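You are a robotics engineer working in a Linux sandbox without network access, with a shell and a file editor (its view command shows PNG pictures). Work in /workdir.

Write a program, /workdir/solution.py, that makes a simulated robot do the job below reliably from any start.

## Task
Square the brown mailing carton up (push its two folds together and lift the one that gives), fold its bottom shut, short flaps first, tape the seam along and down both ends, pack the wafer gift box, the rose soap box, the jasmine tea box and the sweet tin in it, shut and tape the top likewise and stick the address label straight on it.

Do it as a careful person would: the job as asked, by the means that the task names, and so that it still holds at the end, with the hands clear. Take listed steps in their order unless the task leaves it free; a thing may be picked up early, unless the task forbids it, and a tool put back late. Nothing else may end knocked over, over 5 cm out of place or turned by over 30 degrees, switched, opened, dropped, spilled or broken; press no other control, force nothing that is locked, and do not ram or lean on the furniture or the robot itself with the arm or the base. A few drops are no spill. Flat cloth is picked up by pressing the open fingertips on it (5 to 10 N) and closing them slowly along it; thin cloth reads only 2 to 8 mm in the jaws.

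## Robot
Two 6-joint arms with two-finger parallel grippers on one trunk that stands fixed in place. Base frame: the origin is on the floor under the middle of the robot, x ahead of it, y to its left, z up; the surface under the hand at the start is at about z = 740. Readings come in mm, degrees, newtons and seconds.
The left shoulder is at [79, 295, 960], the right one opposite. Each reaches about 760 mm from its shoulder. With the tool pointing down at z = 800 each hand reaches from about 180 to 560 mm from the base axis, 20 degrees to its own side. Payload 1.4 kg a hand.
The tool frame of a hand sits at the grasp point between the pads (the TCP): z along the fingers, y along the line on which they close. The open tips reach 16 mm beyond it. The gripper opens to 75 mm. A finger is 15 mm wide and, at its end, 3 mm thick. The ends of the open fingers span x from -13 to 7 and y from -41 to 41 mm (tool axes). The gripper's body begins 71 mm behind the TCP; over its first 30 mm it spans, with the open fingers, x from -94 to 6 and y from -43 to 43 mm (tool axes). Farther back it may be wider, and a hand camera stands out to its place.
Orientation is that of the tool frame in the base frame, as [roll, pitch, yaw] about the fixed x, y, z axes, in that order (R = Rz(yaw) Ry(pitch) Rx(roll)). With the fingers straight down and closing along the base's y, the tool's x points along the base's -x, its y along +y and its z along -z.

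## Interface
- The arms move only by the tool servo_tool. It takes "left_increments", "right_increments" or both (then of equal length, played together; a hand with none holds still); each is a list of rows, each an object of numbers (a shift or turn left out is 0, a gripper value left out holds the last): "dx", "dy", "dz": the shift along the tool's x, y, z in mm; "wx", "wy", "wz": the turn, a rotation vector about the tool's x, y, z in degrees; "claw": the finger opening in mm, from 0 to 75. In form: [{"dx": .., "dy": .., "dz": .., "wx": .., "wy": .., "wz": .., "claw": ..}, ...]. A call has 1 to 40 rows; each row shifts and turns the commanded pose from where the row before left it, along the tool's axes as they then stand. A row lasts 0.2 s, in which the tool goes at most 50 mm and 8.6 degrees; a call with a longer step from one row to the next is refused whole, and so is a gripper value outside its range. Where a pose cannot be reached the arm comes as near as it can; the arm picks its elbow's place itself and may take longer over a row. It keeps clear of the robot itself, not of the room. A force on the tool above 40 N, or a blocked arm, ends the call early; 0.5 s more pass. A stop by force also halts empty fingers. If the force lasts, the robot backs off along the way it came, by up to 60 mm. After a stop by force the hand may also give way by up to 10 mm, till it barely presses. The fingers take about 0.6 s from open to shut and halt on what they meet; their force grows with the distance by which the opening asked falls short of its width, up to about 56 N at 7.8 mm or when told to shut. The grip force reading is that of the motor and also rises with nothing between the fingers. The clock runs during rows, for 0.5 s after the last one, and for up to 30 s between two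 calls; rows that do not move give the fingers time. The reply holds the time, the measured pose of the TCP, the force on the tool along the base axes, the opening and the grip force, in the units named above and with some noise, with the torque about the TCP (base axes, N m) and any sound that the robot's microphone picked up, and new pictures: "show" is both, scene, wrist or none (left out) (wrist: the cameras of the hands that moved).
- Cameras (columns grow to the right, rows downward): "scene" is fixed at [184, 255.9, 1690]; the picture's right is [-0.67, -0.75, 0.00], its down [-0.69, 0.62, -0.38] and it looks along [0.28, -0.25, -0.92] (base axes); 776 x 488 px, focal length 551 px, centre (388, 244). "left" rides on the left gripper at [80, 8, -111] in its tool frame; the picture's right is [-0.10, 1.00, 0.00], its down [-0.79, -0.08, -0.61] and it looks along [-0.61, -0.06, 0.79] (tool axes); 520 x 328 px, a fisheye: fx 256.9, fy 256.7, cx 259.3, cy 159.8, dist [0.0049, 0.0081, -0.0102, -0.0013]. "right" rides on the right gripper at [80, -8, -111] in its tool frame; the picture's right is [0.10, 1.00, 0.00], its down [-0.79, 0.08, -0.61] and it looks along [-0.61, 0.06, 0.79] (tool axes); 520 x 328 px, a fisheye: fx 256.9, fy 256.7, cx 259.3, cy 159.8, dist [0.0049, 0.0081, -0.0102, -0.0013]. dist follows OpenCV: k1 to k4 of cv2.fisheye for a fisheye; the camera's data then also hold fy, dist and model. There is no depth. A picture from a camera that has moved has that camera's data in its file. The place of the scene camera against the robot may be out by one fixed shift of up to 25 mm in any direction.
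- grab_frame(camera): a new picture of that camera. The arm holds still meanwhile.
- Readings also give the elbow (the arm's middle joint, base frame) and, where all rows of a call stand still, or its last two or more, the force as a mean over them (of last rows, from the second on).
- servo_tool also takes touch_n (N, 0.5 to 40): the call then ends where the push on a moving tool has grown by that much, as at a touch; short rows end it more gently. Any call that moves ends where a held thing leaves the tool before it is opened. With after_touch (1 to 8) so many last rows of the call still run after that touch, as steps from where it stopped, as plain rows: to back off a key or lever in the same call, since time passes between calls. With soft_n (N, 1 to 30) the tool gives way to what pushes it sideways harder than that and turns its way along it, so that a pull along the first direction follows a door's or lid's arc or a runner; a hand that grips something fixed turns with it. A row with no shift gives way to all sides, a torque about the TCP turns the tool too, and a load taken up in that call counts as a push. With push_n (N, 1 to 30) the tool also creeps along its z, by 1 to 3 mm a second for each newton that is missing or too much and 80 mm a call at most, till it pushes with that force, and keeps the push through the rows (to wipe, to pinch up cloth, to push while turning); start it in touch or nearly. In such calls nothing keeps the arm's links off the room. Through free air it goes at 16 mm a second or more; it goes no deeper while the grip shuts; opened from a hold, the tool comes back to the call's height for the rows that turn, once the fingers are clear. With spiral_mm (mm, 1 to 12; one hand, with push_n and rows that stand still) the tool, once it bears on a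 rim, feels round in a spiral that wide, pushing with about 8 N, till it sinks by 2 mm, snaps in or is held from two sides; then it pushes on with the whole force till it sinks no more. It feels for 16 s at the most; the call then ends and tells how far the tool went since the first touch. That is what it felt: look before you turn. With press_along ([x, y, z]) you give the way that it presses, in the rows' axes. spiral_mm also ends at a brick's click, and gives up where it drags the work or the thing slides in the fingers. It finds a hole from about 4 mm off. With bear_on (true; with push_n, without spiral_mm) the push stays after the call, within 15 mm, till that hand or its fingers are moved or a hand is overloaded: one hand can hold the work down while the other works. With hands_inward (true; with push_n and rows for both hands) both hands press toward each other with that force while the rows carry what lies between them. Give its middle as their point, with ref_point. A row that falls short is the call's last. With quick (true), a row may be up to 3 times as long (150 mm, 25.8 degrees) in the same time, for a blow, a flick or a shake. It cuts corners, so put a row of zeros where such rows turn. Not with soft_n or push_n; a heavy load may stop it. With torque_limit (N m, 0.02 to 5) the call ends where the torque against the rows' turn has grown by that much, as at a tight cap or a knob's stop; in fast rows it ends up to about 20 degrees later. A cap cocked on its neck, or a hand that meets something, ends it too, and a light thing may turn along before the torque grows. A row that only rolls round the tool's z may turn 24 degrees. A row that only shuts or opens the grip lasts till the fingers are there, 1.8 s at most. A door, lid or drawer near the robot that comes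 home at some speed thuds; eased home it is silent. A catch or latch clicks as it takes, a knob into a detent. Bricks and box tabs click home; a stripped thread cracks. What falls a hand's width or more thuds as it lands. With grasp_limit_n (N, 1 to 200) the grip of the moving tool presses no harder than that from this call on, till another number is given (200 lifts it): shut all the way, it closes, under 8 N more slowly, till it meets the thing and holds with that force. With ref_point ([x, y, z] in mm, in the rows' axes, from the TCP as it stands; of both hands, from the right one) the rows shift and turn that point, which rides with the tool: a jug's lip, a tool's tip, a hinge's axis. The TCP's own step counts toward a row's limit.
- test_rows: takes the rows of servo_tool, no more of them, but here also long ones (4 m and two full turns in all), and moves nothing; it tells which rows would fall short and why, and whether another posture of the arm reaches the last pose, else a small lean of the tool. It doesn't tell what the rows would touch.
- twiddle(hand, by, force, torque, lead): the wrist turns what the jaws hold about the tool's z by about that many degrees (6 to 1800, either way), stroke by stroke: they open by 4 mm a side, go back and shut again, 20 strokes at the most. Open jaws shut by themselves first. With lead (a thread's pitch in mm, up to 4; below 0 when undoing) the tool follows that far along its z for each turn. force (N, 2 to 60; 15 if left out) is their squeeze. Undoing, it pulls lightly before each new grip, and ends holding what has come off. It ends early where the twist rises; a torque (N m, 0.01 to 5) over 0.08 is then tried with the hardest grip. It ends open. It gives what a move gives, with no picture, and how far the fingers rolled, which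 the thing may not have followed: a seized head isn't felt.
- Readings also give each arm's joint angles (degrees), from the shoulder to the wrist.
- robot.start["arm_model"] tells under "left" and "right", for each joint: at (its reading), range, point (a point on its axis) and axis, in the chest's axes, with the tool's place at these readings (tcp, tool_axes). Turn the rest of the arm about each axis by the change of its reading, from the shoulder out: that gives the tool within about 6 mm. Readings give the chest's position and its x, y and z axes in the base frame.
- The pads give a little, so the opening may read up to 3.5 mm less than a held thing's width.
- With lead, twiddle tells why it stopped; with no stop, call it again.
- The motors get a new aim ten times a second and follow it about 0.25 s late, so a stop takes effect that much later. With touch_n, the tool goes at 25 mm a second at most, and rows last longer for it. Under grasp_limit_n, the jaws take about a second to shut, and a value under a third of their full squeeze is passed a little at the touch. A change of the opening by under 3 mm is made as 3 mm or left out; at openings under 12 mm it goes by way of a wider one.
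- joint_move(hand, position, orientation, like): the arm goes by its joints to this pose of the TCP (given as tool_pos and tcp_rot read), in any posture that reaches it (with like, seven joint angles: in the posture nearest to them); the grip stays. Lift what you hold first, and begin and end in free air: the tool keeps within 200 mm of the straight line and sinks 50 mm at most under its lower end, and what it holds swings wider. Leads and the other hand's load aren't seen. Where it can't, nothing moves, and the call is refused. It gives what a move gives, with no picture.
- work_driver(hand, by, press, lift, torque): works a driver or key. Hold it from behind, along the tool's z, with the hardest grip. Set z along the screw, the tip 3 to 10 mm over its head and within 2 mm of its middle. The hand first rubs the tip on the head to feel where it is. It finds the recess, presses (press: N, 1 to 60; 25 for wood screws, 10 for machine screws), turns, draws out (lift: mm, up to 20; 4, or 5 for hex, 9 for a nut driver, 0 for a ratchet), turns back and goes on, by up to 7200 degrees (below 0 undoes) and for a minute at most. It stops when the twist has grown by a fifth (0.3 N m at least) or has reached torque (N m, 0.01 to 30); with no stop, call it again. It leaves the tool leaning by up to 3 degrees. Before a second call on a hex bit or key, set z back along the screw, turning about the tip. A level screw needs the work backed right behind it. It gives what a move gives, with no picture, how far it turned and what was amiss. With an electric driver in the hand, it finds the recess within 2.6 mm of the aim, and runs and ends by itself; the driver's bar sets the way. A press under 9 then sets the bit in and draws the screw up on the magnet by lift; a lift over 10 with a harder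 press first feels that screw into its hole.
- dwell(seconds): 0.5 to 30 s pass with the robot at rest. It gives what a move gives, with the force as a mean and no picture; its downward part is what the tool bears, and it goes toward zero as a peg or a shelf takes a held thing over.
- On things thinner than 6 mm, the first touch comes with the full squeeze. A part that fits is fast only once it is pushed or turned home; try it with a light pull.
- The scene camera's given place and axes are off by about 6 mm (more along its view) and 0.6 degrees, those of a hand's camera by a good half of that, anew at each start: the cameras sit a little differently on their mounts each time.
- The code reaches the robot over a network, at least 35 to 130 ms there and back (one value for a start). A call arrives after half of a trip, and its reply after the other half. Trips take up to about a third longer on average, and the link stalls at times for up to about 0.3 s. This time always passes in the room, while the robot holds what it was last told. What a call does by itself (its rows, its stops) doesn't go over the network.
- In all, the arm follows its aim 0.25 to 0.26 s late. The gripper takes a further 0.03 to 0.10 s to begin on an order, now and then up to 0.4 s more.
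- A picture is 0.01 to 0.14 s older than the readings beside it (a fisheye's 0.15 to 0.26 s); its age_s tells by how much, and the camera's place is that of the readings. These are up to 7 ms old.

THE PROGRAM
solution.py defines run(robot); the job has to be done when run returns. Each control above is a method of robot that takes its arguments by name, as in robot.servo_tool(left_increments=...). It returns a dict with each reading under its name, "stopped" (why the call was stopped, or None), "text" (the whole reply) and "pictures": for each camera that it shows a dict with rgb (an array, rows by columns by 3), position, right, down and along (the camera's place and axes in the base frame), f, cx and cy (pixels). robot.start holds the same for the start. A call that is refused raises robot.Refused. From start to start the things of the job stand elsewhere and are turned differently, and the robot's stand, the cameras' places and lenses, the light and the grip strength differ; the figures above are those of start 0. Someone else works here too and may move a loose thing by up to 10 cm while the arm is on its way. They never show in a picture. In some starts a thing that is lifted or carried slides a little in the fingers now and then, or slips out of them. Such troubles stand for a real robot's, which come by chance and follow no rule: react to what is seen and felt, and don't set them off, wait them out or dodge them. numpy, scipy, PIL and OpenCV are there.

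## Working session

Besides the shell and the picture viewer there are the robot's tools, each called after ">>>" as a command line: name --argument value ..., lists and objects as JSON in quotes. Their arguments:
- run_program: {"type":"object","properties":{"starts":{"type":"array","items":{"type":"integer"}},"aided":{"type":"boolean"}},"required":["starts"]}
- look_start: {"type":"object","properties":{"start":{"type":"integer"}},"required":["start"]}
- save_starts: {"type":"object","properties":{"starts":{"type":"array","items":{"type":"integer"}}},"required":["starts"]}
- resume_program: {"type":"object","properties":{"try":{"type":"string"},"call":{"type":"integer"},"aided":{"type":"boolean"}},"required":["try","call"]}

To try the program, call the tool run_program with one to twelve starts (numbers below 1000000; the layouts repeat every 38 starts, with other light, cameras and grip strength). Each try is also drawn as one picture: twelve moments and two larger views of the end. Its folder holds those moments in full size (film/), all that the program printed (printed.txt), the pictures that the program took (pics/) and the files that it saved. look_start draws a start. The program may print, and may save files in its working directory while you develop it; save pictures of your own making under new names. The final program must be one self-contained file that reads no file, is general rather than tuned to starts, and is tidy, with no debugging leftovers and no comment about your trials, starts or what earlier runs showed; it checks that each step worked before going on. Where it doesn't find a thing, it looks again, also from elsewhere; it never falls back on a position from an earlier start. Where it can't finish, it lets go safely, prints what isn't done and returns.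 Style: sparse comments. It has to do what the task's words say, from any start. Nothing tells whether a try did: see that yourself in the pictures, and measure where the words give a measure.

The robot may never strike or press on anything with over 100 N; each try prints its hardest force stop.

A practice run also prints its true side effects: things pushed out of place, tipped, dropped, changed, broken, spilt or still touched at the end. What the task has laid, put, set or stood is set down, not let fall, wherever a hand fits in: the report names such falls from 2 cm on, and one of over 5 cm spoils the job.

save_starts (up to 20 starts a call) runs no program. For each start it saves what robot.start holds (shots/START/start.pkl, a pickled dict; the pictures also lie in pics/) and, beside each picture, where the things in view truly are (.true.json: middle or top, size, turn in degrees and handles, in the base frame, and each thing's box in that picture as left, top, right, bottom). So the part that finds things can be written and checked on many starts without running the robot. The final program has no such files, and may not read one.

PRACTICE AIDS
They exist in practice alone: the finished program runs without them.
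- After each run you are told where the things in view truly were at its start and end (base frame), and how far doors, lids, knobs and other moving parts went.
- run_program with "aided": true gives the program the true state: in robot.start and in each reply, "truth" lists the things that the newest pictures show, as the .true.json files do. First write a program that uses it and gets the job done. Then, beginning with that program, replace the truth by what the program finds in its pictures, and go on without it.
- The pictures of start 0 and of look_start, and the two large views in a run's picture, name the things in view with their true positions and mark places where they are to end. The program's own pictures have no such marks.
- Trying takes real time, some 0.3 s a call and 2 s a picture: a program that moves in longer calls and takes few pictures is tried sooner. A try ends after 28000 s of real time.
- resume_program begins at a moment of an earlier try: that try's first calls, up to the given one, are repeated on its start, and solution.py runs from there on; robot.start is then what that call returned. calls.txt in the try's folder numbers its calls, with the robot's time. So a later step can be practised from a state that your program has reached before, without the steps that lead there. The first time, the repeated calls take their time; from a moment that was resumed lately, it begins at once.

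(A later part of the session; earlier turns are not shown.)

```bash
cd /workdir && cat src/arms.py
```

```text
# ---------------------------------------------------------------- moving

class Arms:
    """Turns poses into servo rows, and keeps track of what each hand was told and holds."""

    def __init__(self, robot, room):
        self.robot, self.room, self.reading = robot, room, robot.start
        self.flaws = dict.fromkeys(HANDS, (pose(), np.zeros(6)))
        self.aim = {h: self.at(h) for h in HANDS}
        self.sent = {h: read_pose(self.reading, h) for h in HANDS}
        self.load, self.shut = dict.fromkeys(HANDS), dict.fromkeys(HANDS, False)

    def zero_errors(self, hand, q):
        return self.flaws[hand][1] + wind_up(hand, q, -0.9 * UP, (-40, 0, -120))

    def truly(self, hand, motors):
        return self.flaws[hand][0] @ chain(hand, motors + self.zero_errors(hand, motors))[0]

    def motors(self, hand, T):
        """The motor angles that truly give these poses, and the degrees that they have to spare."""
        q, spare = solve(hand, inv(self.flaws[hand][0]) @ T)
        q = q - self.zero_errors(hand, q)
        return q, np.minimum(spare, np.minimum(q - Q_LOW, Q_HIGH - q).min(-1))

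    def at(self, hand, reading=None):
        return self.truly(hand, solve(hand, read_pose(reading or self.reading, hand))[0])

    def opening(self, hand):
        return self.reading[hand + "_opening"]

    def force(self, hand):
        return vec(*(self.reading.get(hand + "_mean force") or self.reading[hand + "_contact_force"]))

    def balls(self, hand, q=None, opening=None):
        on_tool = hand_balls(hand, self.opening(hand) if opening is None else opening)
        if self.load[hand]:
            on_tool = np.vstack([on_tool, self.load[hand]["balls"]])
        return arm_balls(hand, solve(hand, self.at(hand))[0] if q is None else q, on_tool)

    def ease(self, hand, poses, skip=(), opening=None, other=True):
        """How comfortably a hand takes a path, or each of many: spare degrees, or half the spare millimetres."""
        poses = np.array(poses, ndmin=3)
        paths = poses.reshape(-1, *poses.shape[-3:])
        motors, spare = self.motors(hand, paths)
        spare = spare.min(-1)
        able = spare > -6
        if able.any():
            balls = self.balls(hand, solve(hand, paths[able])[0], opening)
            gap = self.room.gap(*balls, skip)
            if other:
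                as_read = self.balls(hand, motors[able], opening)
                gap = np.min([gap, self.room.gap(*as_read, self.room.solids.keys() - {"robot"}) + 2,
                              balls_gap(balls, self.balls(OTHER[hand])) - 10], 0)
            spare[able] = np.minimum(spare[able], gap.min(-1) / 2)
        return spare.reshape(poses.shape[:-3])[()]

    def ease_both(self, paths, skip=(), opening=None):
        between = balls_gap(*(self.balls(h, solve(h, paths[h])[0], opening) for h in HANDS)).min()
        return min((between - 10) / 2, *(self.ease(h, paths[h], skip, opening, other=False) for h in HANDS))

    def command(self, hand, T):
        q = self.motors(hand, T)[0]
        if self.load[hand]:
            q = q + wind_up(hand, q, UP * self.load[hand]["weight"], self.load[hand]["middle"])
        return chain(hand, np.clip(q, Q_LOW, Q_HIGH))[0]

    def move(self, paths, speed=200, claw=None, rest=0, turn=40, **options):
        """Leads the hands together through their waypoints, at speed mm and turn degrees a second."""
        paths = {h: np.reshape(p, (-1, 4, 4)) for h, p in paths.items()}
        track = {h: [self.sent[h]] for h in paths}
        for k in range(max(map(len, paths.values()))):
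            goal = {h: self.command(h, p[min(k, len(p) - 1)]) for h, p in paths.items()}
            steps = [np.divide(apart(track[h][-1], goal[h]), (speed * 0.2, turn * 0.2)) for h in paths]
            n = max(1, int(np.ceil(np.max(steps))))
            for h in paths:
                track[h] += list(blend(track[h][-1], goal[h], np.arange(1, n + 1) / n))
        for h in paths:
            track[h] += track[h][-1:] * rest
            self.aim[h] = paths[h][-1]
        claw = claw if isinstance(claw, dict) else dict.fromkeys(paths, claw)
        for first in range(0, len(track[h]) - 1, 40):
            self.send({h: t[first:first + 41] for h, t in track.items()}, claw, options)

    def send(self, track, claw, options):
        rows = {}
        if not any(self.shut[h] for h in track):
            options = {"grasp_limit_n": 200, **options}
        for h, poses in track.items():
            steps = inv(np.array(poses[:-1])) @ np.array(poses[1:])
            values = np.hstack([steps[:, :3, 3], rotvec(steps[:, :3, :3])]).tolist()
            grip = {} if claw.get(h) is None else {"claw": float(claw[h])}
            self.shut[h] = grip["claw"] == 0 if grip else self.shut[h]
            rows[h + "_increments"] = [dict(zip(("dx", "dy", "dz", "wx", "wy", "wz"), v), **grip) for v in values]
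        self.reading = reply = self.robot.servo_tool(**rows, **options)
        self.sent.update({h: poses[-1] for h, poses in track.items()})
        cut_short = reply["stopped"] or "out of reach" in reply["text"] and "a pose was out of reach"
        if cut_short:
            for h in HANDS:
                self.sent[h], self.aim[h] = read_pose(reply, h), self.at(h)
        for h, load in self.load.items():
            if load and (self.opening(h) < load["width"] - 12 or "(%s hand): the held thing left" % h in reply["text"]):
                self.load[h] = None
                raise Trouble("the %s slipped out of the fingers" % load["name"])
        if cut_short:
            raise Trouble(cut_short)

    def go(self, hand, path, **options):
        self.move({hand: path}, **options)

    def grip(self, hand, opening, **options):
        self.go(hand, self.aim[hand], claw=opening, **options)
        return self.opening(hand)

    def settle(self, hand, T, within=1.5):
        """Goes to a pose and works off what friction leaves of the way."""
        self.go(hand, T, speed=100, rest=1)
        for _ in range(2):
            miss = T[:3, 3] - self.at(hand)[:3, 3]
            if norm(miss) > within:
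                self.go(hand, shifted(self.aim[hand], np.clip(miss, -8, 8)), rest=1)

    def travel(self, hand, T, claw=None, rest=0):
        """Goes to a pose by a way that keeps clear of everything."""
        start, goal = solve(hand, self.aim[hand])[0], solve(hand, T)[0]
        if self.motors(hand, T)[1] < -4:
            raise Trouble("the %s hand cannot reach its place" % hand)
        other = self.balls(OTHER[hand])
        opening = max(self.opening(hand), claw or 0)

        def gap(q):
            balls = self.balls(hand, q, opening)
            return np.minimum(self.room.gap(*balls, [HOLLOW]), balls_gap(balls, other) - 10)

        way = find_route(start, goal, gap, 22) or find_route(start, goal, gap, 7)
        if way is None:
            raise Trouble("there is no clear way for the %s hand" % hand)
        fine = chain(hand, np.vstack([np.linspace(a, b, int(np.abs(a - b).max() * 2) + 2)
                                      for a, b in zip(way, way[1:])]))[0]
        steps = inv(fine[:-1]) @ fine[1:]
        pace = (36, 7) if self.load[hand] else (44, 7.6)
        rows = np.cumsum(np.maximum(norm(steps[:, :3, 3]) / pace[0], norm(rotvec(steps[:, :3, :3])) / pace[1]))
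        marks = np.searchsorted(rows, np.linspace(0, rows[-1], int(rows[-1]) + 2)[1:-1])
        self.go(hand, [*fine[marks + 1], T], speed=248, turn=42.5, claw=claw, rest=rest)
        read = read_pose(self.reading, hand)
        if not self.load[hand] and np.any(np.greater(apart(read, self.sent[hand]), (12, 5))):
            self.sent[hand] = read
            self.go(hand, T, rest=rest)

    def jump(self, hand, T):
        """Goes by the joints, which also makes the commanded pose certain again."""
        C = self.command(hand, T)
        with suppress(self.robot.Refused):
            angles = Rotation.from_matrix(C[:3, :3]).as_euler("xyz", degrees=True)
            self.reading = self.robot.joint_move(hand=hand, position=C[:3, 3].tolist(), orientation=angles.tolist())
            self.sent[hand], self.aim[hand] = C, T
            if self.reading["stopped"]:
                self.sent[hand], self.aim[hand] = read_pose(self.reading, hand), self.at(hand)


def worry(ease, enough=6):
    """A cost that grows as the ease falls short."""
    return np.where(ease > -4, (np.maximum(enough - ease, 0) / 5) ** 2, np.inf)


def choose(options, rate, what, enough=6):
    """The first option that rates well enough, or else the best one that will just do."""
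    rated = []
    for option in options:
        rated.append((rate(option), option))
        if rated[-1][0] >= enough:
            break
    score, option = max(rated, key=lambda pair: pair[0], default=(-99, None))
    if score < -4:
        raise Trouble("no room or reach to " + what)
    return option
```

```bash
cd /workdir && cat src/bench.py src/job.py
```

```text
# ---------------------------------------------------------------- finding, picking and placing

def stance(hand, x, y, z, yaw, lean, roll):
    return pose((x, y * SIDE[hand], z), down(yaw * SIDE[hand], lean, roll * SIDE[hand]))


AHEAD, INWARD, OUTWARD = (270, 150, 950, -10, 0, 0), (400, 310, 985, -75, 12, 15), (350, 130, 965, 35, 0, -25)
PARKED = (290, 420, 985, 0, 0, -20)
BESIDE = ((380, 420, 985, 5, 5, -22), (400, 470, 985, 20, 10, -25))
ELSEWHERE = (PARKED, (420, 400, 985, 30, 15, -25), (220, 520, 985, -20, 10, 10), (260, 380, 985, -60, 30, 0))


def near(A, B, distance, angle):
    return np.all(np.less(apart(A, B), (distance, angle)))


class Bench:
    """Knows where the things on the table are, and moves them about."""

    def __init__(self, robot):
        self.robot, self.room = robot, Room()
        self.arms = Arms(robot, self.room)
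        self.eyes = Eyes(robot, self.arms)
        self.spot = None
        self.reserved, self.homes = [], {}

    def note(self, name, T, *shapes):
        """Remembers a thing's place, with its likeliest shape first."""
        if shapes:
            self.eyes.shapes[name], self.eyes.doubts[name] = shapes[0], shapes
        self.eyes.places[name], self.room.solids[name] = T, self.eyes.shapes[name].blocks(T)
        if name == "carton":
            corners = self.eyes.shapes[name].corners
            self.room.solids[HOLLOW] = [block(T, corners.min(0) + 12, corners.max(0) - 12)]

    def forget(self, name):
        del self.eyes.places[name], self.room.solids[name]
        self.eyes.doubts[name] = LIES.get(name)

    def park(self, *hands, place=PARKED):
        for h in hands:
            if not near(self.arms.aim[h], stance(h, *place), 5, 5):
                self.arms.travel(h, stance(h, *place), claw=None if self.arms.load[h] else 75, rest=1)

    def survey(self):
        """Looks over the table from several postures, and learns from that where everything is."""
        readings = []
        for left, right in ((AHEAD, AHEAD), (INWARD, OUTWARD), (OUTWARD, INWARD), (PARKED, PARKED)):
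            self.arms.move({LEFT: stance(LEFT, *left), RIGHT: stance(RIGHT, *right)}, claw=75, rest=2, show="wrist")
            readings.append(self.arms.reading)
        self.take_stock(readings)
        for name, T in list(self.eyes.places.items()):
            self.note(name, T)
        for name in SHAPES.keys() - self.eyes.places.keys() - {"leaflet"}:
            self.look(name)
        return True

    def take_stock(self, readings):
        arms, eyes = self.arms, self.eyes
        eyes.learn_mounts(readings)

        def views():
            return [eyes.view("scene", readings[-1])] + [eyes.view(h, r) for r in readings for h in HANDS]

        if not any(eyes.locate("flat carton", [view]) for view in views()):
            raise Trouble("the carton is not to be seen")
        eyes.learn_colours(views())
        eyes.learn_flaws(views(), (32, 24, 16, 10, 6))
        for name in SHAPES:
            eyes.locate(name, views(), eyes.places.get(name))
        eyes.learn_flaws(views(), (8, 5, 3, 2, 2))
        arms.aim = {h: arms.at(h) for h in HANDS}
        eyes.learn_table(views())

    def glance(self, name, cameras=("scene", *HANDS), guess=None):
        views = [self.eyes.view(camera) for camera in cameras]
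        found = self.eyes.locate(name, views, self.eyes.places.get(name) if guess is None else guess)
        if found:
            self.note(name, found["T"])
        return found

    def look(self, name, cameras=("scene", *HANDS), guess=None):
        """Where a thing is now. If it does not show from here, the free hands look from elsewhere."""
        found = self.glance(name, cameras, guess)
        for place in ELSEWHERE:
            if found:
                break
            for h in HANDS:
                if h in cameras and not self.arms.load[h] and (place is PARKED or self.arms.ease(h, stance(h, *place)) > 3):
                    self.park(h, place=place)
            found = self.glance(name, guess=guess) or self.eyes.locate(name, [self.eyes.view(c) for c in ("scene", *HANDS)])
        if not found:
            raise Trouble("the %s is not to be seen" % name)
        self.note(name, found["T"])
        return found["T"]

    def look_round(self):
        self.park(*HANDS)
        for name in (*LIES, "feeder"):
            if name in self.eyes.places or name == "gun":
                self.glance(name)

    def elbow_room(self, points, *skip):
        return self.room.gap(points + 30 * UP, 0, ("table", "robot", *skip))

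    def footprint(self, name, T):
        corners = self.eyes.shapes[name].outline
        outline = np.vstack([np.linspace(a, b, int(norm(b - a) / 30) + 1, endpoint=False)
                             for a, b in zip(corners, np.roll(corners, 1, 0))] + [corners.mean(0)])
        return apply(T, np.c_[outline, np.zeros(len(outline))])

    def out_of_way(self, name, T):
        """How far a thing here is from the space that the carton needs."""
        points = self.footprint(name, T)
        return np.min([norm(points - self.spot[:3, 3]) - 135] + [block_gap(b, points) for b in self.reserved], (0, -1))

    def room_for(self, name, T):
        points = self.footprint(name, T)
        return np.min([self.eyes.on_table(points), self.elbow_room(points, name), self.out_of_way(name, T)], 0)

    def gape(self, name):
        return min(self.eyes.shapes[name].width + 34, 75)

    def grip_ease(self, name, hand, tools):
        return self.arms.ease(hand, np.stack([tools, raised(tools, 70)], -3), (name,), self.gape(name), other=False)

    def pick(self, name, hand, grip, lift=60):
        """Takes a thing by a grip in its own frame, unless a look from above shows that it has been moved."""
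        arms, planned, shape = self.arms, self.eyes.places[name], self.eyes.shapes[name]
        arms.travel(hand, raised(planned @ grip, 70), claw=75, rest=1)
        T = self.look(name, ("scene", hand))
        if not near(T, planned, 20, 10) or self.eyes.shapes[name] is not shape:
            return False
        if not near(arms.aim[hand], planned @ grip, 75, 5):
            arms.travel(hand, raised(T @ grip, 70))
        arms.go(hand, raised(T @ grip, 42), claw=self.gape(name), speed=100)
        arms.settle(hand, T @ grip, 2.5)
        if near(arms.at(hand), T @ grip, 7, 6) and -5 < arms.grip(hand, 0, grasp_limit_n=shape.squeeze) - shape.width < 12:
            arms.load[hand] = dict(shape.load(grip), name=name, taken=T)
            self.homes.setdefault(name, T)
            self.forget(name)
        else:
            arms.grip(hand, 75)
        arms.go(hand, raised(T @ grip, lift if arms.load[hand] else 70), speed=100)
        return bool(arms.load[hand])

    def put(self, hand, T, drag=False):
        arms, load = self.arms, self.arms.load[hand]
        name, goal = load["name"], T @ load["grip"]
        if drag:
            arms.go(hand, raised(goal, 6), speed=60, turn=25)
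        else:
            arms.travel(hand, raised(goal, 60))
            arms.settle(hand, raised(goal, 14), 4)
        arms.load[hand] = None
        arms.go(hand, raised(arms.aim[hand], -7 if drag else -15), speed=50, rest=1)
        arms.grip(hand, self.gape(name))
        if T[2, 2] > 0.99:
            self.note(name, T, self.eyes.shapes[name])
            return arms.go(hand, raised(goal, 70), speed=150)
        clear = goal @ pose(-45 * UP)
        arms.go(hand, [clear, raised(clear, 110)], speed=80)
        self.park(hand)

    def grips(self, name, askew=False):
        """Grips in the thing's frame that keep clear of it, with what speaks against each."""
        shape = self.eyes.shapes[name]
        slants = [(-30, -20, -10, 0, 10, 20, 30), (-24, -12, 0, 12, 24)] if askew else [[0], [0]]
        hold, turn, lean, roll, skew = np.array(list(product(range(len(shape.holds)), shape.turns, (-15, 0, 12, 25, 38, 50), *slants))).T
        grips = pose(R=rz(turn * (hold > 0))) @ tips(np.array(shape.holds)[hold], down(skew + turn * (hold == 0), lean, roll))
        balls = hand_balls(RIGHT, self.gape(name))
        clear = np.min([block_gap(b, apply(grips, balls[:, :3])) - balls[:, 3] for b in shape.blocks(pose())], (0, -1)) > -3
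        return grips[clear], (0.3 * hold + np.abs(lean - 12) / 200 + 1.5 * askew + (roll ** 2 + skew ** 2) / 900)[clear]

    def plan_shift(self, name, T, wanted):
        """The first of the cheapest series of regrips that ends at a wanted place, or that tips a fallen thing over."""
        tipped = self.eyes.shapes[name].tipped
        places = placed(*np.mgrid[100:700:35, -700:560:35, 0:360:15].reshape(3, -1)) @ pose(R=rz(heading(T)))
        crowded = worry(self.room_for(name, places) / 3 - (4 if tipped is None else 10), 5)
        places, crowded = places[crowded < np.inf], crowded[crowded < np.inf]
        if tipped is None:
            places, crowded = np.vstack([places, [self.homes.get(name, T)]]), np.r_[crowded, 3]
            to_go = crowded + wanted(places)
        else:
            places, crowded, to_go = np.vstack([places, places @ tipped]), np.r_[crowded, crowded], np.r_[crowded + np.inf, crowded]
        ways = [(h, grip, cost, worry(self.grip_ease(name, h, places @ grip))) for h in HANDS for grip, cost in zip(*self.grips(name))]
        for _, _, cost, strain in ways * 3:
            to_go = np.minimum(to_go, crowded + strain + 1 + cost + (strain + to_go).min())
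        far = norm(places[:, :2, 3] - T[:2, 3]) + 1.5 * norm(rotvec(T[:3, :3].T @ places[:, :3, :3]))
        to_go += far / 1500
        moves = [(cost + worry(self.grip_ease(name, h, T @ grip)) + strain + to_go, places, h, grip, False) for h, grip, cost, strain in ways]
        close = (far < 130) & (places[:, 2, 2] > 0.99)
        grips, costs = self.grips(name, askew=True)
        for h in HANDS if close.any() else ():
            first = costs + worry(self.grip_ease(name, h, T @ grips))
            moves += [(first[k] + worry(self.grip_ease(name, h, places[close] @ grips[k])) + to_go[close], places[close], h, grips[k], True)
                      for k in np.argsort(first)[:25]]
        totals, places, hand, grip, drag = min(moves, key=lambda move: move[0].min())
        print('   shift', name, hand, 'drag' * drag, 'cost %.1f' % totals.min(), np.int_(T[:2, 3]), int(heading(T)), '->', np.int_(places[totals.argmin()][:2, 3]), int(heading(places[totals.argmin()])), 'z', grip[:3, 2])
        if totals.min() == np.inf:
            raise Trouble("no room or reach to move the " + name)
        return hand, grip, places[totals.argmin()], drag

    def bring(self, name, wanted):
        """Moves a thing till it lies on its proper face at a place that costs little. Grips that are askew only drag it."""
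        moves = 0
        for _ in range(9):
            T = self.look(name)
            if self.eyes.shapes[name].tipped is None and wanted(T[None])[0] < 0.7 + 0.6 * moves:
                return moves
            hand, grip, goal, drag = self.plan_shift(name, T, wanted)
            self.park(OTHER[hand])
            if self.pick(name, hand, grip, 6 if drag else 60):
                self.put(hand, goal, drag)
                moves += 1
        raise Trouble("the %s cannot be brought to its place" % name)

    def let_go(self):
        """Backs off, puts down what is held, and parks the hands."""
        arms = self.arms
        for h in (RIGHT, LEFT):
            with suppress(Trouble):
                opening = min(arms.opening(h) + 16, 75) if arms.shut[h] and not arms.load[h] else None
                arms.go(h, arms.at(h), claw=opening)
                if self.room.gap(*arms.balls(h), ("robot",)) < 60:
                    ways = [raised(arms.at(h) @ pose(-back * UP), up) for back, up in ((25, 40), (45, 10), (0, 45), (20, 0))]
                    arms.go(h, choose(ways, lambda T: arms.motors(h, T)[1], "back off", 1), speed=80)
        for h in (LEFT, RIGHT):
            with suppress(Trouble):
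                if arms.load[h] and "taken" in arms.load[h]:
                    self.put(h, arms.load[h]["taken"])
                self.park(h)
        for h in HANDS:
            with suppress(Trouble):
                self.park(h)
            arms.jump(h, stance(h, *PARKED))


# ---------------------------------------------------------------- the job

class Job(Labeller):
    """Each step looks first, and gives True once nothing is left for it to do."""

    def make_room(self):
        def cost(T):
            later = self.gun_cost(T) if name == "gun" else self.good_cost(name, T)
            return worry(self.out_of_way(name, T), 0) + np.minimum(later, 0.6)

        self.find_spot()
        self.find_flat_spot()
        for name in LIES:
            if name not in self.eyes.places or self.out_of_way(name, self.eyes.places[name]) < -2:
                self.bring(name, cost)
        self.slide_flat()
        return True

    def change_sides(self):
        return self.turn(heading(self.packing_spot()) + 180)

    def clear_off(self):
        self.park(*HANDS)
        return True

    def steps(self):
        packing = [("packing the " + name, self.pack, name) for name in GOODS]
        return [("finding the things", self.survey), ("making room", self.make_room),
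                ("squaring the carton up", self.square_up), ("standing it on end", self.stand_up, "bottom"),
                ("shutting and taping its bottom", self.seal, "bottom"),
                ("turning it over", self.tip_over), ("standing it on its bottom", self.stand_up, "top"),
                *packing[:2], ("turning it round", self.change_sides), *packing[2:],
                ("shutting and taping its top", self.seal, "top"), ("sticking the label on", self.label),
                ("putting the tape gun back", self.return_gun), ("taking the hands away", self.clear_off)]

    def finish(self, what, step, *args):
        for _ in range(10):
            try:
                if step(*args):
                    return True
            except (Trouble, self.robot.Refused) as trouble:
                print("While %s: %s." % (what, trouble))
                self.let_go()
        return False


def run(robot):
    job = Job(robot)
    steps = job.steps()
    while steps and job.finish(*steps[0]):
        del steps[0]
    if steps:
        job.let_go()
        print("Not done: %s." % ", ".join(step[0] for step in steps))
```

```bash
cd /workdir && cat src/carton.py
```

```text
# ---------------------------------------------------------------- making up the carton

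WORK_YAW = 20
LOOSE = (8, 10, 10, 10, 10)
FOLDS = ((0, 0, 0, 0), (0, 85, 0, 85), (0, 85, 0, 0), (0, 0, 0, 85), (35, 88, 0, 88), (0, 88, 45, 88), (45, 88, 45, 88))
FLAT_MIDDLE = vec(0, -HALF_W, 0)


def shut_carton(end):
    return carton_shape(end, (90,) * 4, (2, 6, 1, 6, 1))


class Folder(Bench):
    """Erects the carton, folds its flaps and turns it."""

    flat_spot = None

    def find_spot(self):
        """A place within good reach of both hands where the carton can be turned round."""
        circle = rz(np.arange(0, 360, 15))[:, :, 0]

        def rate(p):
            room = min(self.elbow_room(p[None], "flat carton", *LIES) - 135, self.eyes.on_table(p + 90 * circle))
            stretch = max(norm(p[:2] - (60, 300)) - 545, 0)
            crowd = sum(self.room.gap(p[None], 135, self.room.solids.keys() - {name}) < 0 for name in GOODS)
            return min(room, 12) + 3 * min(room, 0) - 3 * crowd - 0.12 * norm((p[:2] - (410, -50)) * (1, 0.6)) - 0.2 * stretch

        x, y, _ = max(vec(*product(range(330, 500, 10), range(-260, 80, 10), [TABLE])), key=rate)
        self.spot = placed(x, y, np.interp(y, (-150, -80), (0, WORK_YAW)))

    def find_flat_spot(self):
        """A place for the flat carton where both hands get at its folds. The way there is kept free."""
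        F = self.eyes.places["flat carton"]
        things = {name: self.footprint(name, T) for name, T in self.eyes.places.items() if name != "flat carton"}

        def needed(G):
            return [block(G, (-30, -325, -50), (100, 210, 50))] + [
                block(blend(F, G, s), (-127, -255, -50), (127, 105, 50)) for s in (0.5, 1)]

        def cost(G):
            blocks = needed(G)
            gaps = {name: min(block_gap(b, points).min() for b in blocks) for name, points in things.items()}
            overhang = -self.eyes.on_table(apply(G, [(-75, 125, 0), (-75, -275, 0)]))
            overlap = max(0, overhang, 5 - gaps["feeder"], 5 - gaps.get("leaflet", 5))
            return (norm((apply(G, FLAT_MIDDLE) - (405, -70, TABLE)) * (1, 0.6, 1)) + 3 * abs(heading(G))
                    + 30 * sum(gaps[name] < 0 for name in GOODS) + 20 * overlap)

        grid = product(range(315, 481, 15), range(-310, 31, 20), (0, -8, 8, -16))
        self.flat_spot = min((placed(*p) @ pose(-FLAT_MIDDLE) for p in grid), key=cost)
        if cost(F) < cost(self.flat_spot) + 45:
            self.flat_spot = F
        behind_carton = block(pose(self.spot[:3, 3]), (0, -65, -50), (180, 55, 50))
        self.reserved = needed(self.flat_spot) + [behind_carton]

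    def slide_flat(self):
        """Drags the flat carton to its place under the fingertips."""
        arms = self.arms

        def paths(option):
            x, (y, spread), leans = option
            ways = {}
            for h, lean in zip(HANDS, leans):
                T = blend(F, self.flat_spot, np.linspace(0, 1, 6)) @ tips(FLAT_MIDDLE + (x, y + spread * SIDE[h], 10), down(0, lean, -20 * SIDE[h]))
                way = (T[-1] - T[0])[:3, 3]
                way /= max(norm(way), 10)
                ways[h] = np.array([raised(T[0], 45), raised(T[0], 6), pressing(h, T[0], -5 * UP),
                                    *(pressing(h, shifted(P, 7 * way), 2.5 * way - 5 * UP) for P in T),
                                    pressing(h, T[-1], -4 * UP), raised(T[-1], 45)])
            return ways

        for _ in range(4):
            self.park(*HANDS)
            F = self.look("flat carton")
            if near(F @ pose(FLAT_MIDDLE), self.flat_spot @ pose(FLAT_MIDDLE), 12, 4):
                return
            ways = paths(choose(product((0, 40, 80, -40, 105), ((0, 95), (60, 95), (-60, 95), (90, 70)), ((8, 8), (25, 25), (18, -5))),
                                lambda o: arms.ease_both(paths(o), ("table", "flat carton"), 0), "slide the carton"))
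            for h in HANDS:
                arms.travel(h, ways[h][0], claw=0)
            for part in (np.s_[1:3], np.s_[3:-2], np.s_[-2:]):
                arms.move({h: ways[h][part] for h in HANDS}, speed=60, rest=1)
            self.note("flat carton", self.flat_spot)
        self.park(*HANDS)
        self.look("flat carton")

    def packing_spot(self):
        """The work spot, with the carton's long side facing the right shoulder."""
        x, y = self.spot[:2, 3]
        return placed(x, y, atan(y + 300, x - 60) - 3)

    def carton(self, *shapes):
        """Looks at the carton with the hands out of the way."""
        self.note("carton", self.eyes.places["carton"], *shapes)
        self.park(*HANDS)
        return self.look("carton")

    def flaps(self, end):
        """How far the far, left, near and right flaps are folded in."""
        shape = self.eyes.shapes["carton"]
        self.carton(shape, shut_carton(end), *(carton_shape(end, a, LOOSE, shape.angles[0]) for a in FOLDS))
        return self.eyes.shapes["carton"].angles[1:]

    def square_up(self):
        """The carton only gives if the fingertips push level with its creases, so the jaws are opened to suit."""
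        arms = self.arms
        fold = {LEFT: HALF_L, RIGHT: -HALF_L - 2 * HALF_W}
        crease = {LEFT: 3.5, RIGHT: 8.0}
        level = dict.fromkeys(HANDS, 0.0)
        slide = 70

        def opening(h, style):
            return max(crease[h] / sin(style[1]) - 6, 0)

        def finger(h, style, inward, z=0, angle=0):
            (x, roll, lean), r, late = style, opening(h, style) / 2 + 3, max(angle - 30, 0) / 60
            inward, roll = inward + SIDE[h] * slide * late, roll + (38 - roll) * late
            if h == RIGHT:
                inward, z = inward + 2 * HALF_W * (1 - cos(angle)), z + 2 * HALF_W * sin(angle) - angle / 6
            elif late:
                z += 4
            at = (x, fold[h] - SIDE[h] * (inward - r * cos(roll)), level[h] + z + r * sin(roll))
            return F @ tips(at, down(0, lean * late, -SIDE[h] * roll))

        def pushing(h, inward, angle, force):
            T = finger(h, style[h], inward, 0, angle)
            return pressing(h, T, -SIDE[h] * force * F[:3, 1] - 2 * UP * (angle <= 30 * (h == LEFT)))

        def rate(h, style):
            poses = [finger(h, style, -14), finger(h, style, 5), finger(h, style, 0, 0, 90)]
            room = arms.ease(h, poses, ("table", "flat carton"), opening(h, style), other=False)
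            return min(room, 8) - 0.1 * abs(style[1] - 22) - 0.05 * abs(style[2])

        def styles(x):
            return {h: max(product([x], (16, 22, 30), (0, 15, -15)), key=lambda s: rate(h, s)) for h in HANDS}

        def span():
            return (arms.at(LEFT) - arms.at(RIGHT))[:3, 3] @ F[:3, 1]

        if "carton" in self.eyes.places:
            return True
        for _ in range(4):
            F = planned = self.eyes.places["flat carton"]
            style = choose(map(styles, (0, 15, -15, 30, -30)), lambda s: min(rate(h, s[h]) for h in HANDS), "get at the folds", 4)
            for h in HANDS:
                arms.travel(h, finger(h, style[h], -14, 60), claw=opening(h, style[h]), rest=1)
            F = self.look("flat carton")
            if near(F, planned, 15, 5) and all(near(arms.aim[h], finger(h, style[h], -14, 60), 40, 10) for h in HANDS):
                break
        arms.move({h: [finger(h, style[h], -14, z) for z in (50, 12)] for h in HANDS})
        arms.move({h: pressing(h, finger(h, style[h], -14, -2), -3 * UP) for h in HANDS}, speed=40, rest=1)
        level = {h: (arms.at(h) - finger(h, style[h], 0))[2, 3] for h in HANDS}
        arms.move({h: [pushing(h, 0, 0, 0), pushing(h, 10, 0, 2)] for h in HANDS}, speed=40, rest=1)
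        flat = span()
        arms.move({h: [pushing(h, 5, a, n) for a, n in ((10, 5), (22, 9), (30, 13))] for h in HANDS}, speed=70, rest=1)
        print('level', level, 'gave', flat - span())
        if flat - span() < 21:
            arms.move({h: [pushing(h, 0, 0, 0), finger(h, style[h], -14, 60)] for h in HANDS}, speed=70)
            raise Trouble("the carton did not give")
        arms.move({h: [pushing(h, 3, a, n) for a, n in ((45, 8), (60, 5), (75, 4), (90, 3))] for h in HANDS}, speed=70)
        self.forget("flat carton")
        self.reserved = []
        self.note("carton", F @ pose((0, -slide, 0)), carton_shape("lying"))
        self.break_creases(style[RIGHT][0], style[RIGHT][2], level[RIGHT])

    def break_creases(self, x, lean, level):
        """Presses the opened carton over the other way, so that it springs back to square."""
        arms, F = self.arms, self.eyes.places["carton"]

        def corner(angle, force, above=0):
            roll = np.interp(angle, (90, 135), (35, 14))
            y = -HALF_L - 2 * HALF_W * cos(angle) + 38 - 24 * cos(roll)
            z = level + 2 * BOARD + 2 * HALF_W * sin(angle) - 22 * sin(roll) + above
            return pressing(RIGHT, F @ tips((x, y, z), down(0, lean, roll)), force * (0.25 * sin(angle) ** 4 * F[:3, 1] - UP))

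        arms.go(RIGHT, corner(88, 0, 8), claw=44, speed=60, rest=1)
        arms.go(RIGHT, [corner(90, 5), corner(94, 11)], speed=60)
        arms.go(LEFT, shifted(arms.at(LEFT), F[:3, :3] @ vec(0, 45, 50)), speed=80)
        self.note("carton", F, carton_shape("lying", shear=10))
        self.park(LEFT)
        arms.go(RIGHT, [corner(a, n) for a, n in ((108, 11), (122, 10), (135, 9))], speed=70, rest=20)
        arms.go(RIGHT, [corner(a, n) for a, n in ((128, 5), (115, 4), (100, 2), (90, 0))] + [corner(85, 0, 45)], speed=90)
        self.note("carton", F, carton_shape("lying", leeway=(15, 1, 1, 1, 1)))

    def stand_up(self, end):
        """Takes the lying carton by its upper near flap, and stands it on its far end at the work spot."""
        arms, F = self.arms, self.carton()
        lying, standing = self.eyes.shapes["carton"], carton_shape(end, leeway=(15, 3, 3, 3, 3))
        if lying.end == end:
            return True
        heel = vec(RIM[end] - WALL / 2, 0, 0)
        spot = self.spot if end == "bottom" else self.packing_spot()
        upright = spot @ pose((-OUT_W, 0, 0), ry(90)) @ pose(-heel)
        shear = lying.angles[0]

        def pinch(body, bend, slant, y, out=0):
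            z = vec(cos(slant), sin(slant), 0)
            hinge = body @ pose((-WALL / 2, y + 2 * HALF_W * sin(shear), 2 * HALF_W * cos(shear) + 1.5 * BOARD), ry(bend))
            return hinge @ pose((-58 - out, 0, 0), axes(z, np.sign(slant) * np.cross(z, UP)))

        def path(steep, slant, y):
            first, last = pinch(F, steep, slant, y), pinch(upright, 0, slant, y)
            poses = []
            for s, lift in zip((0, 0.15, 0.3, 0.5, 0.7, 0.85, 1), (15, 15, 20, 30, 35, 35, 35)):
                bend = max(steep - 90 * s, 3)
                yaw = s * wrap(heading(spot) - heading(F))
                T = pinch(F @ pose(UP * lift, rz(yaw)) @ about(heel, ry(90 * s)), bend, slant, y)
                T[:2, 3] = blend(first, last, s)[:2, 3]
                poses.append(T)
            return poses + [last]

        def entry(steep, slant, y):
            T = pose(pinch(F, 0, slant, y)[:3, 3], pinch(F, steep, slant, y)[:3, :3])
            return [shifted(T, F[:3, :3] @ vec(x, 0, z)) for x, z in ((-40, 70), (-40, 16), (-3, 12))]

        def leave(steep, slant, y):
            return pose(pinch(upright, -2, slant, y, 42)[:3, 3], pinch(upright, -30, slant, y)[:3, :3])

        def rate(option):
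            y, steep, slant, hand = option
            way = steep, -SIDE[hand] * slant, y
            return arms.ease(hand, entry(*way) + path(*way) + [leave(*way)], ("carton",), 60, other=False)

        y, steep, slant, hand = choose(product((0, -20, 20), (25, 35, 45), (45, 32, 58), (RIGHT, LEFT)), rate, "stand the carton up", 4)
        way = steep, -SIDE[hand] * slant, y
        arms.travel(hand, entry(*way)[0], claw=60)
        arms.go(hand, entry(*way)[1:], speed=70)
        if not 0.8 < arms.grip(hand, 0) < 9:
            arms.go(hand, entry(*way)[::-1], claw=60, speed=70)
            raise Trouble("the flap is not in the fingers")
        self.note("carton", F, lying, standing)
        arms.go(hand, path(*way)[:-1], speed=120, turn=25)
        arms.go(hand, path(*way)[-1], speed=40, rest=1)
        arms.grip(hand, 55)
        arms.go(hand, leave(*way), speed=120)
        self.note("carton", spot, standing, lying)

    def fold_short(self, end):
        """Both hands pinch the short flaps to square the carton, then push them far enough in that they stay level."""
        arms, S = self.arms, self.eyes.places["carton"]
        hinge, deepest = RIM[end] - BOARD, 148 if end == "bottom" else 140
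        shear = self.eyes.shapes["carton"].angles[0]

        def finger(h, lean, angle, opening, frame=self.spot, shear=0):
            roll, r = np.interp(angle, (0, 45), (0, 20)), 50
            out = BOARD / 2 + np.interp(opening, (0, 8), (0, BOARD / 2))
            at = (-28, SIDE[h] * (HALF_L - r * sin(angle) + out * cos(angle)) - 28 * sin(shear), hinge + r * cos(angle) + out * sin(angle))
            return frame @ tips(at, down(shear, lean, -SIDE[h] * roll)) @ pose((0, -SIDE[h] * opening / 2, 0))

        def folding(h, angle, force):
            return pressing(h, finger(h, lean, angle, 30), force * (self.spot[:3, :3] @ vec(0, -SIDE[h] * cos(angle), -sin(angle))))

        def above(h, lean):
            return raised(finger(h, lean + 20 * (end == "bottom"), 0, 0, S, shear), 44)

        def rate(lean):
            return arms.ease_both({h: np.array([above(h, lean)] + [finger(h, lean, a, 30) for a in (0, 30, 60, 90, deepest)])
                                   for h in HANDS}, ("carton",), 30)

        lean = choose((10, 15, 20, 25, 30, 0), rate, "fold the short flaps")
        for h in (RIGHT, LEFT):
            arms.travel(h, above(h, lean), claw=70)
        arms.move({h: finger(h, lean, 0, 0, S, shear) for h in HANDS}, speed=100)
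        arms.move(dict(arms.aim), claw=0)
        arms.move({h: finger(h, lean, 0, 0) for h in HANDS}, speed=70, rest=1)
        self.note("carton", self.spot, carton_shape(end, (0, 85, 0, 85), LOOSE))
        arms.move({h: finger(h, lean, 0, 20) for h in HANDS}, claw=30, rest=2)
        stages = (8, 4), (18, 8), (35, 9), (60, 8), (90, 7), (115, 7), (135, 7), (deepest, 7)
        arms.move({h: [folding(h, *stage) for stage in stages] for h in HANDS}, speed=50, rest=40)
        arms.move({h: [finger(h, lean, 100, 30), raised(finger(h, lean + 20, 60, 30), 80)] for h in HANDS}, speed=120)

    def fold_long(self, end):
        """The long flaps jam on short ones that stand proud, so the right hand keeps those down till the left one
        has turned the far flap well over them. The left hand then steadies the carton, and ends holding both flaps."""
        arms, S = self.arms, self.eyes.places["carton"]
        far, close = (min(a, 58) * (a > 10) for a in self.eyes.shapes["carton"].angles[1::2])
        along = {LEFT: 85, RIGHT: 35}

        def finger(h, angle, roll, opening, r=54, inward=0, downward=0, lean=50):
            x, z = HALF_W - r * sin(angle) + BOARD * cos(angle), RIM[end] + r * cos(angle) + BOARD * sin(angle)
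            T = S @ pose((SIDE[h] * x, along[h], z), ry(-roll)) @ tips((-SIDE[h] * opening / 2, 0, 6), down(-90 * SIDE[h], lean))
            return pressing(h, T, S[:3, :3] @ vec(-SIDE[h] * inward, -SIDE[h] * 0.3 * inward, -downward))

        def folding(h, angle, roll, opening, r, force=9):
            return finger(h, angle, roll, opening, r, force * cos(angle), force * sin(angle))

        def twisting(lean, angle, inward=0, downward=4.5):
            T = finger(LEFT, angle, angle, BOARD, 52, inward, 0, lean)
            return pressing(LEFT, T, -downward * UP, apply(inv(T) @ S, (0, 60, RIM[end])))

        def astride(h, opening, force):
            T = shifted(finger(h, 90, 0, opening, HALF_W - opening / 2), -15 * S[:3, 1])
            return [raised(T, 16), pressing(h, T, -force * UP)]

        def pushing(lean, far, aim, force, lag=0, opening=30):
            r, way = np.interp(aim, (30, 50, 90), (54, 50, 42)), aim - 0.6 * lag
            return {LEFT: twisting(lean, far, force * cos(way), 1.5),
                    RIGHT: finger(RIGHT, aim, 15, opening, r, force * cos(way), force * sin(way))}

        def push_flat(angle):
            """A flap that stalls is caught on a short flap or on the left finger; the far flap goes down or up to free it."""
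            force, lag, stalls = 8.5 - angle / 12, 0, 0
            while angle < 68:
                aim, last = min(angle + 25, 90), angle
                arms.move(pushing(lean, 60 if stalls % 2 and angle < 42 else 46, aim, force, lag), speed=70, turn=25)
                angle = max(atan(tip(RIGHT, 17)[0] - shift() + HALF_W, tip(RIGHT, 17)[2]) + 6, 0)
                print('   near flap', int(angle), round(force), stalls, int(shift()))
                force, lag = min(force + 0.1 * (aim - angle), 13), np.clip(aim - angle, 0, 25)
                stalls += angle < last + 8
                if stalls > 4:
                    raise Trouble("the long flaps jam")
            for far, opening in ((50, 30), (60, 14)):
                arms.move(pushing(lean, far, 90, 10, 0, opening), claw={RIGHT: opening}, speed=70, turn=25)

        def holding(roll):
            return S @ tips([(-32, 0, RIM[end] + 100), (-46, 0, RIM[end] - 14)], down(0, vec(25, 14), roll))

        def rate(option):
            lean, roll = option
            stages = [{LEFT: np.array([twisting(lean, a, 0, 0) for a in (0, 45)]), RIGHT: holding(roll)}]
            return min(arms.ease_both(poses, ("carton",), 30) for poses in stages + [pushing(lean, 55, a, 8) for a in (25, 60, 90)])

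        def tip(h, y=0):
            return apply(inv(S) @ arms.at(h), (-2, y, 16)) - RIM[end] * UP

        def shift():
            return tip(LEFT)[0] + 57 * arms.at(LEFT)[2, 1] - HALF_W

        lean, roll = choose(product((66, 62, 57, 52), (0, 5)), rate, "fold the long flaps", 2)
        pinch, hold = twisting(lean, far, 0, 0), holding(roll)
        arms.travel(LEFT, pinch @ pose(-50 * UP), claw=50 - far / 4)
        arms.go(LEFT, pinch, speed=80)
        if not 0.8 < arms.grip(LEFT, 0) < 9:
            raise Trouble("the flap is not in the fingers")
        if max(far, close) < 35:
            arms.go(LEFT, twisting(lean, 0, 0, 0), speed=60, turn=25)
            arms.travel(RIGHT, hold[0], claw=75)
            arms.go(RIGHT, hold[1], speed=120)
            arms.go(LEFT, [twisting(lean, a) for a in (5, 20, 33, 45)], speed=60, turn=25)
            arms.go(RIGHT, hold[0], speed=150)
        else:
            arms.go(LEFT, twisting(lean, 45, 0, 1), speed=60, turn=25)
        arms.travel(RIGHT, raised(finger(RIGHT, 0, 15, BOARD), 45), claw=50)
        arms.go(RIGHT, finger(RIGHT, 0, 15, BOARD), speed=100)
        arms.go(RIGHT, [finger(RIGHT, a, 15, 30) for a in (0, close)], claw=30, speed=30)
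        push_flat(close)
        offset = shift() - tip(RIGHT)[0]
        pic('scene')
        arms.go(LEFT, [folding(LEFT, 62, 50, 32, 54, 7), folding(LEFT, 71, 20, 32, 53, 10)], claw=32, speed=80)
        arms.go(LEFT, [folding(LEFT, 78, 0, 42, 53, 12), folding(LEFT, 88, 0, 42, 53, 13)], claw=42, speed=60, rest=10)
        pic('scene')
        print('   shifted', tip(RIGHT)[0] + offset)
        S, level = S @ pose((np.clip(tip(RIGHT)[0] + offset, -20, 10), 0, 0)), tip(RIGHT, 9)[2]
        arms.go(RIGHT, raised(finger(RIGHT, 90, 15, 14, 42), 14), speed=100)
        arms.go(RIGHT, astride(RIGHT, 26, 12), claw=26, speed=80, rest=5)
        proud = tip(RIGHT)[2] - level
        print('   proud', proud)
        pic('scene')
        arms.go(LEFT, [raised(finger(LEFT, 90, 0, 42), 8), *astride(LEFT, 36, 14)], claw=36, speed=80, rest=3)
        away = astride(RIGHT, 26, 0)[0]
        arms.go(RIGHT, [away, shifted(away, S[:3, :3] @ vec(0, -70, 50))], speed=100)
        pic('scene')
        self.note("carton", S, shut_carton(end))
        if abs(tip(LEFT)[2] - 7) > 13 or proud > 7:
            raise Trouble("the long flaps are not down")

    def squeeze(self, middles, leans, half, force, roll, wide=0, hover=70):
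        """Both hands' paths for pressing on opposite walls while the middle between them moves."""
        paths = {}
        for h in HANDS:
            def finger(k, out=0):
                return middles[k] @ tips((0, SIDE[h] * (half + 3 + out), 0), down(0, leans[h][k], -SIDE[h] * roll))

            pressed = [pressing(h, finger(k), -SIDE[h] * force * T[:3, 1]) for k, T in enumerate(middles)]
            paths[h] = np.array([raised(finger(0, 20 + wide), hover), finger(0, 20 + wide), finger(0, 3), *pressed,
                                 finger(-1, 20), raised(finger(-1, 30), 25)])
        return paths

    def carry(self, paths):
        for h in HANDS:
            self.arms.travel(h, paths[h][0], claw=0)
        self.arms.move({h: p[1] for h, p in paths.items()}, speed=120)
        self.arms.move({h: p[2:-2] for h, p in paths.items()}, speed=70, turn=30, rest=1)
        self.arms.move({h: p[-2:] for h, p in paths.items()}, speed=120)

    def turn(self, yaw):
        """Turns the carton at the work spot till it heads that way. A squeeze sets it square to the fingers."""
        for _ in range(8):
            S, shape = self.carton(), self.eyes.shapes["carton"]
            height = min(RIM[shape.end] - 30, 135)
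            roll, hover = (22, 70) if shape.angles[1] > 70 else (35, 115)
            wanted = wrap(yaw - heading(S) - 30) + 30
            if abs(wanted) < 12 and near(S, self.spot, 35, 360):
                self.note("carton", S @ pose(R=rz(180 * (cos(yaw) < 0))))
                return True

            def stroke(option):
                _, line, first, last, half = option
                lines = np.linspace(first, last, 8)
                middles = pose(np.linspace(S[:3, 3], self.spot[:3, 3], 8) + height * UP, rz(lines))
                leans = {h: 8 - 0.45 * SIDE[h] * lines for h in HANDS}
                return self.squeeze(middles, leans, half, 7, roll, (half + 25) / cos(first - line) - half - 25, hover)

            options = []
            for quarter, limit in product(range(4), (46, 40, 34, 28)):
                line = wrap(heading(S) + 90 * quarter)
                first, last = np.clip((line, line + wanted), -limit, limit)
                miss = abs(line + wanted - last)
                if abs(first - line) < (36 if quarter % 2 else 28) and miss < max(abs(wanted) - 10, 8):
                    options.append((miss, line, first, last, OUT_W if quarter % 2 else OUT_L))
            option = choose(sorted(options, key=lambda o: o[0] + 0.1 * abs(o[1])),
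                            lambda o: self.arms.ease_both(stroke(o), ("carton",), 0), "turn the carton", 3)
            self.carry(stroke(option))
            self.note("carton", pose(self.spot[:3, 3], rz(option[3] - option[1]) @ S[:3, :3]))
        raise Trouble("the carton will not turn")

    def tip_over(self):
        """Lifts the carton by the near top corners of its ends, so that it swings, and lays it on its far side."""
        self.carton()
        if self.eyes.shapes["carton"].end != "bottom":
            return True
        self.turn(WORK_YAW)
        S = self.eyes.places["carton"]
        outcomes = carton_shape("tipped"), carton_shape("top"), shut_carton("bottom")
        pivot, edge = vec(-56, 0, 146), vec(OUT_W, 0, 0)
        tilts, lifts = vec(0, 8, 20, 35, 50, 62, 75, 90), (0, 3, 6, 10, 10, 2, 0, 0)

        def swing(option):
            leans, yaw, back = option
            goal = pose(self.spot[:3, 3], rz(yaw)) @ pose((-back, 0, 0))
            middles = [blend(S, goal, min(tilt / 50, 1)) @ pose(apply(about(edge, ry(tilt)), pivot) + lift * UP)
                       for tilt, lift in zip(tilts, lifts)]
            leans = dict.fromkeys(HANDS, np.interp(tilts, (0, 50, 90), leans))
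            return self.squeeze(middles, leans, OUT_L, 9, 28), goal @ pose((OUT_W + HALF_TUBE, 0, 0))

        paths, lying = swing(choose(product(((30, -10, 0), (25, 0, 10), (20, 10, 20)), (15, 0, -15, -30), (170,)),
                                    lambda o: self.arms.ease_both(swing(o)[0], ("carton",), 0), "turn the carton over"))
        self.note("carton", S, *outcomes[::-1])
        self.carry(paths)
        self.note("carton", lying, *outcomes)
```

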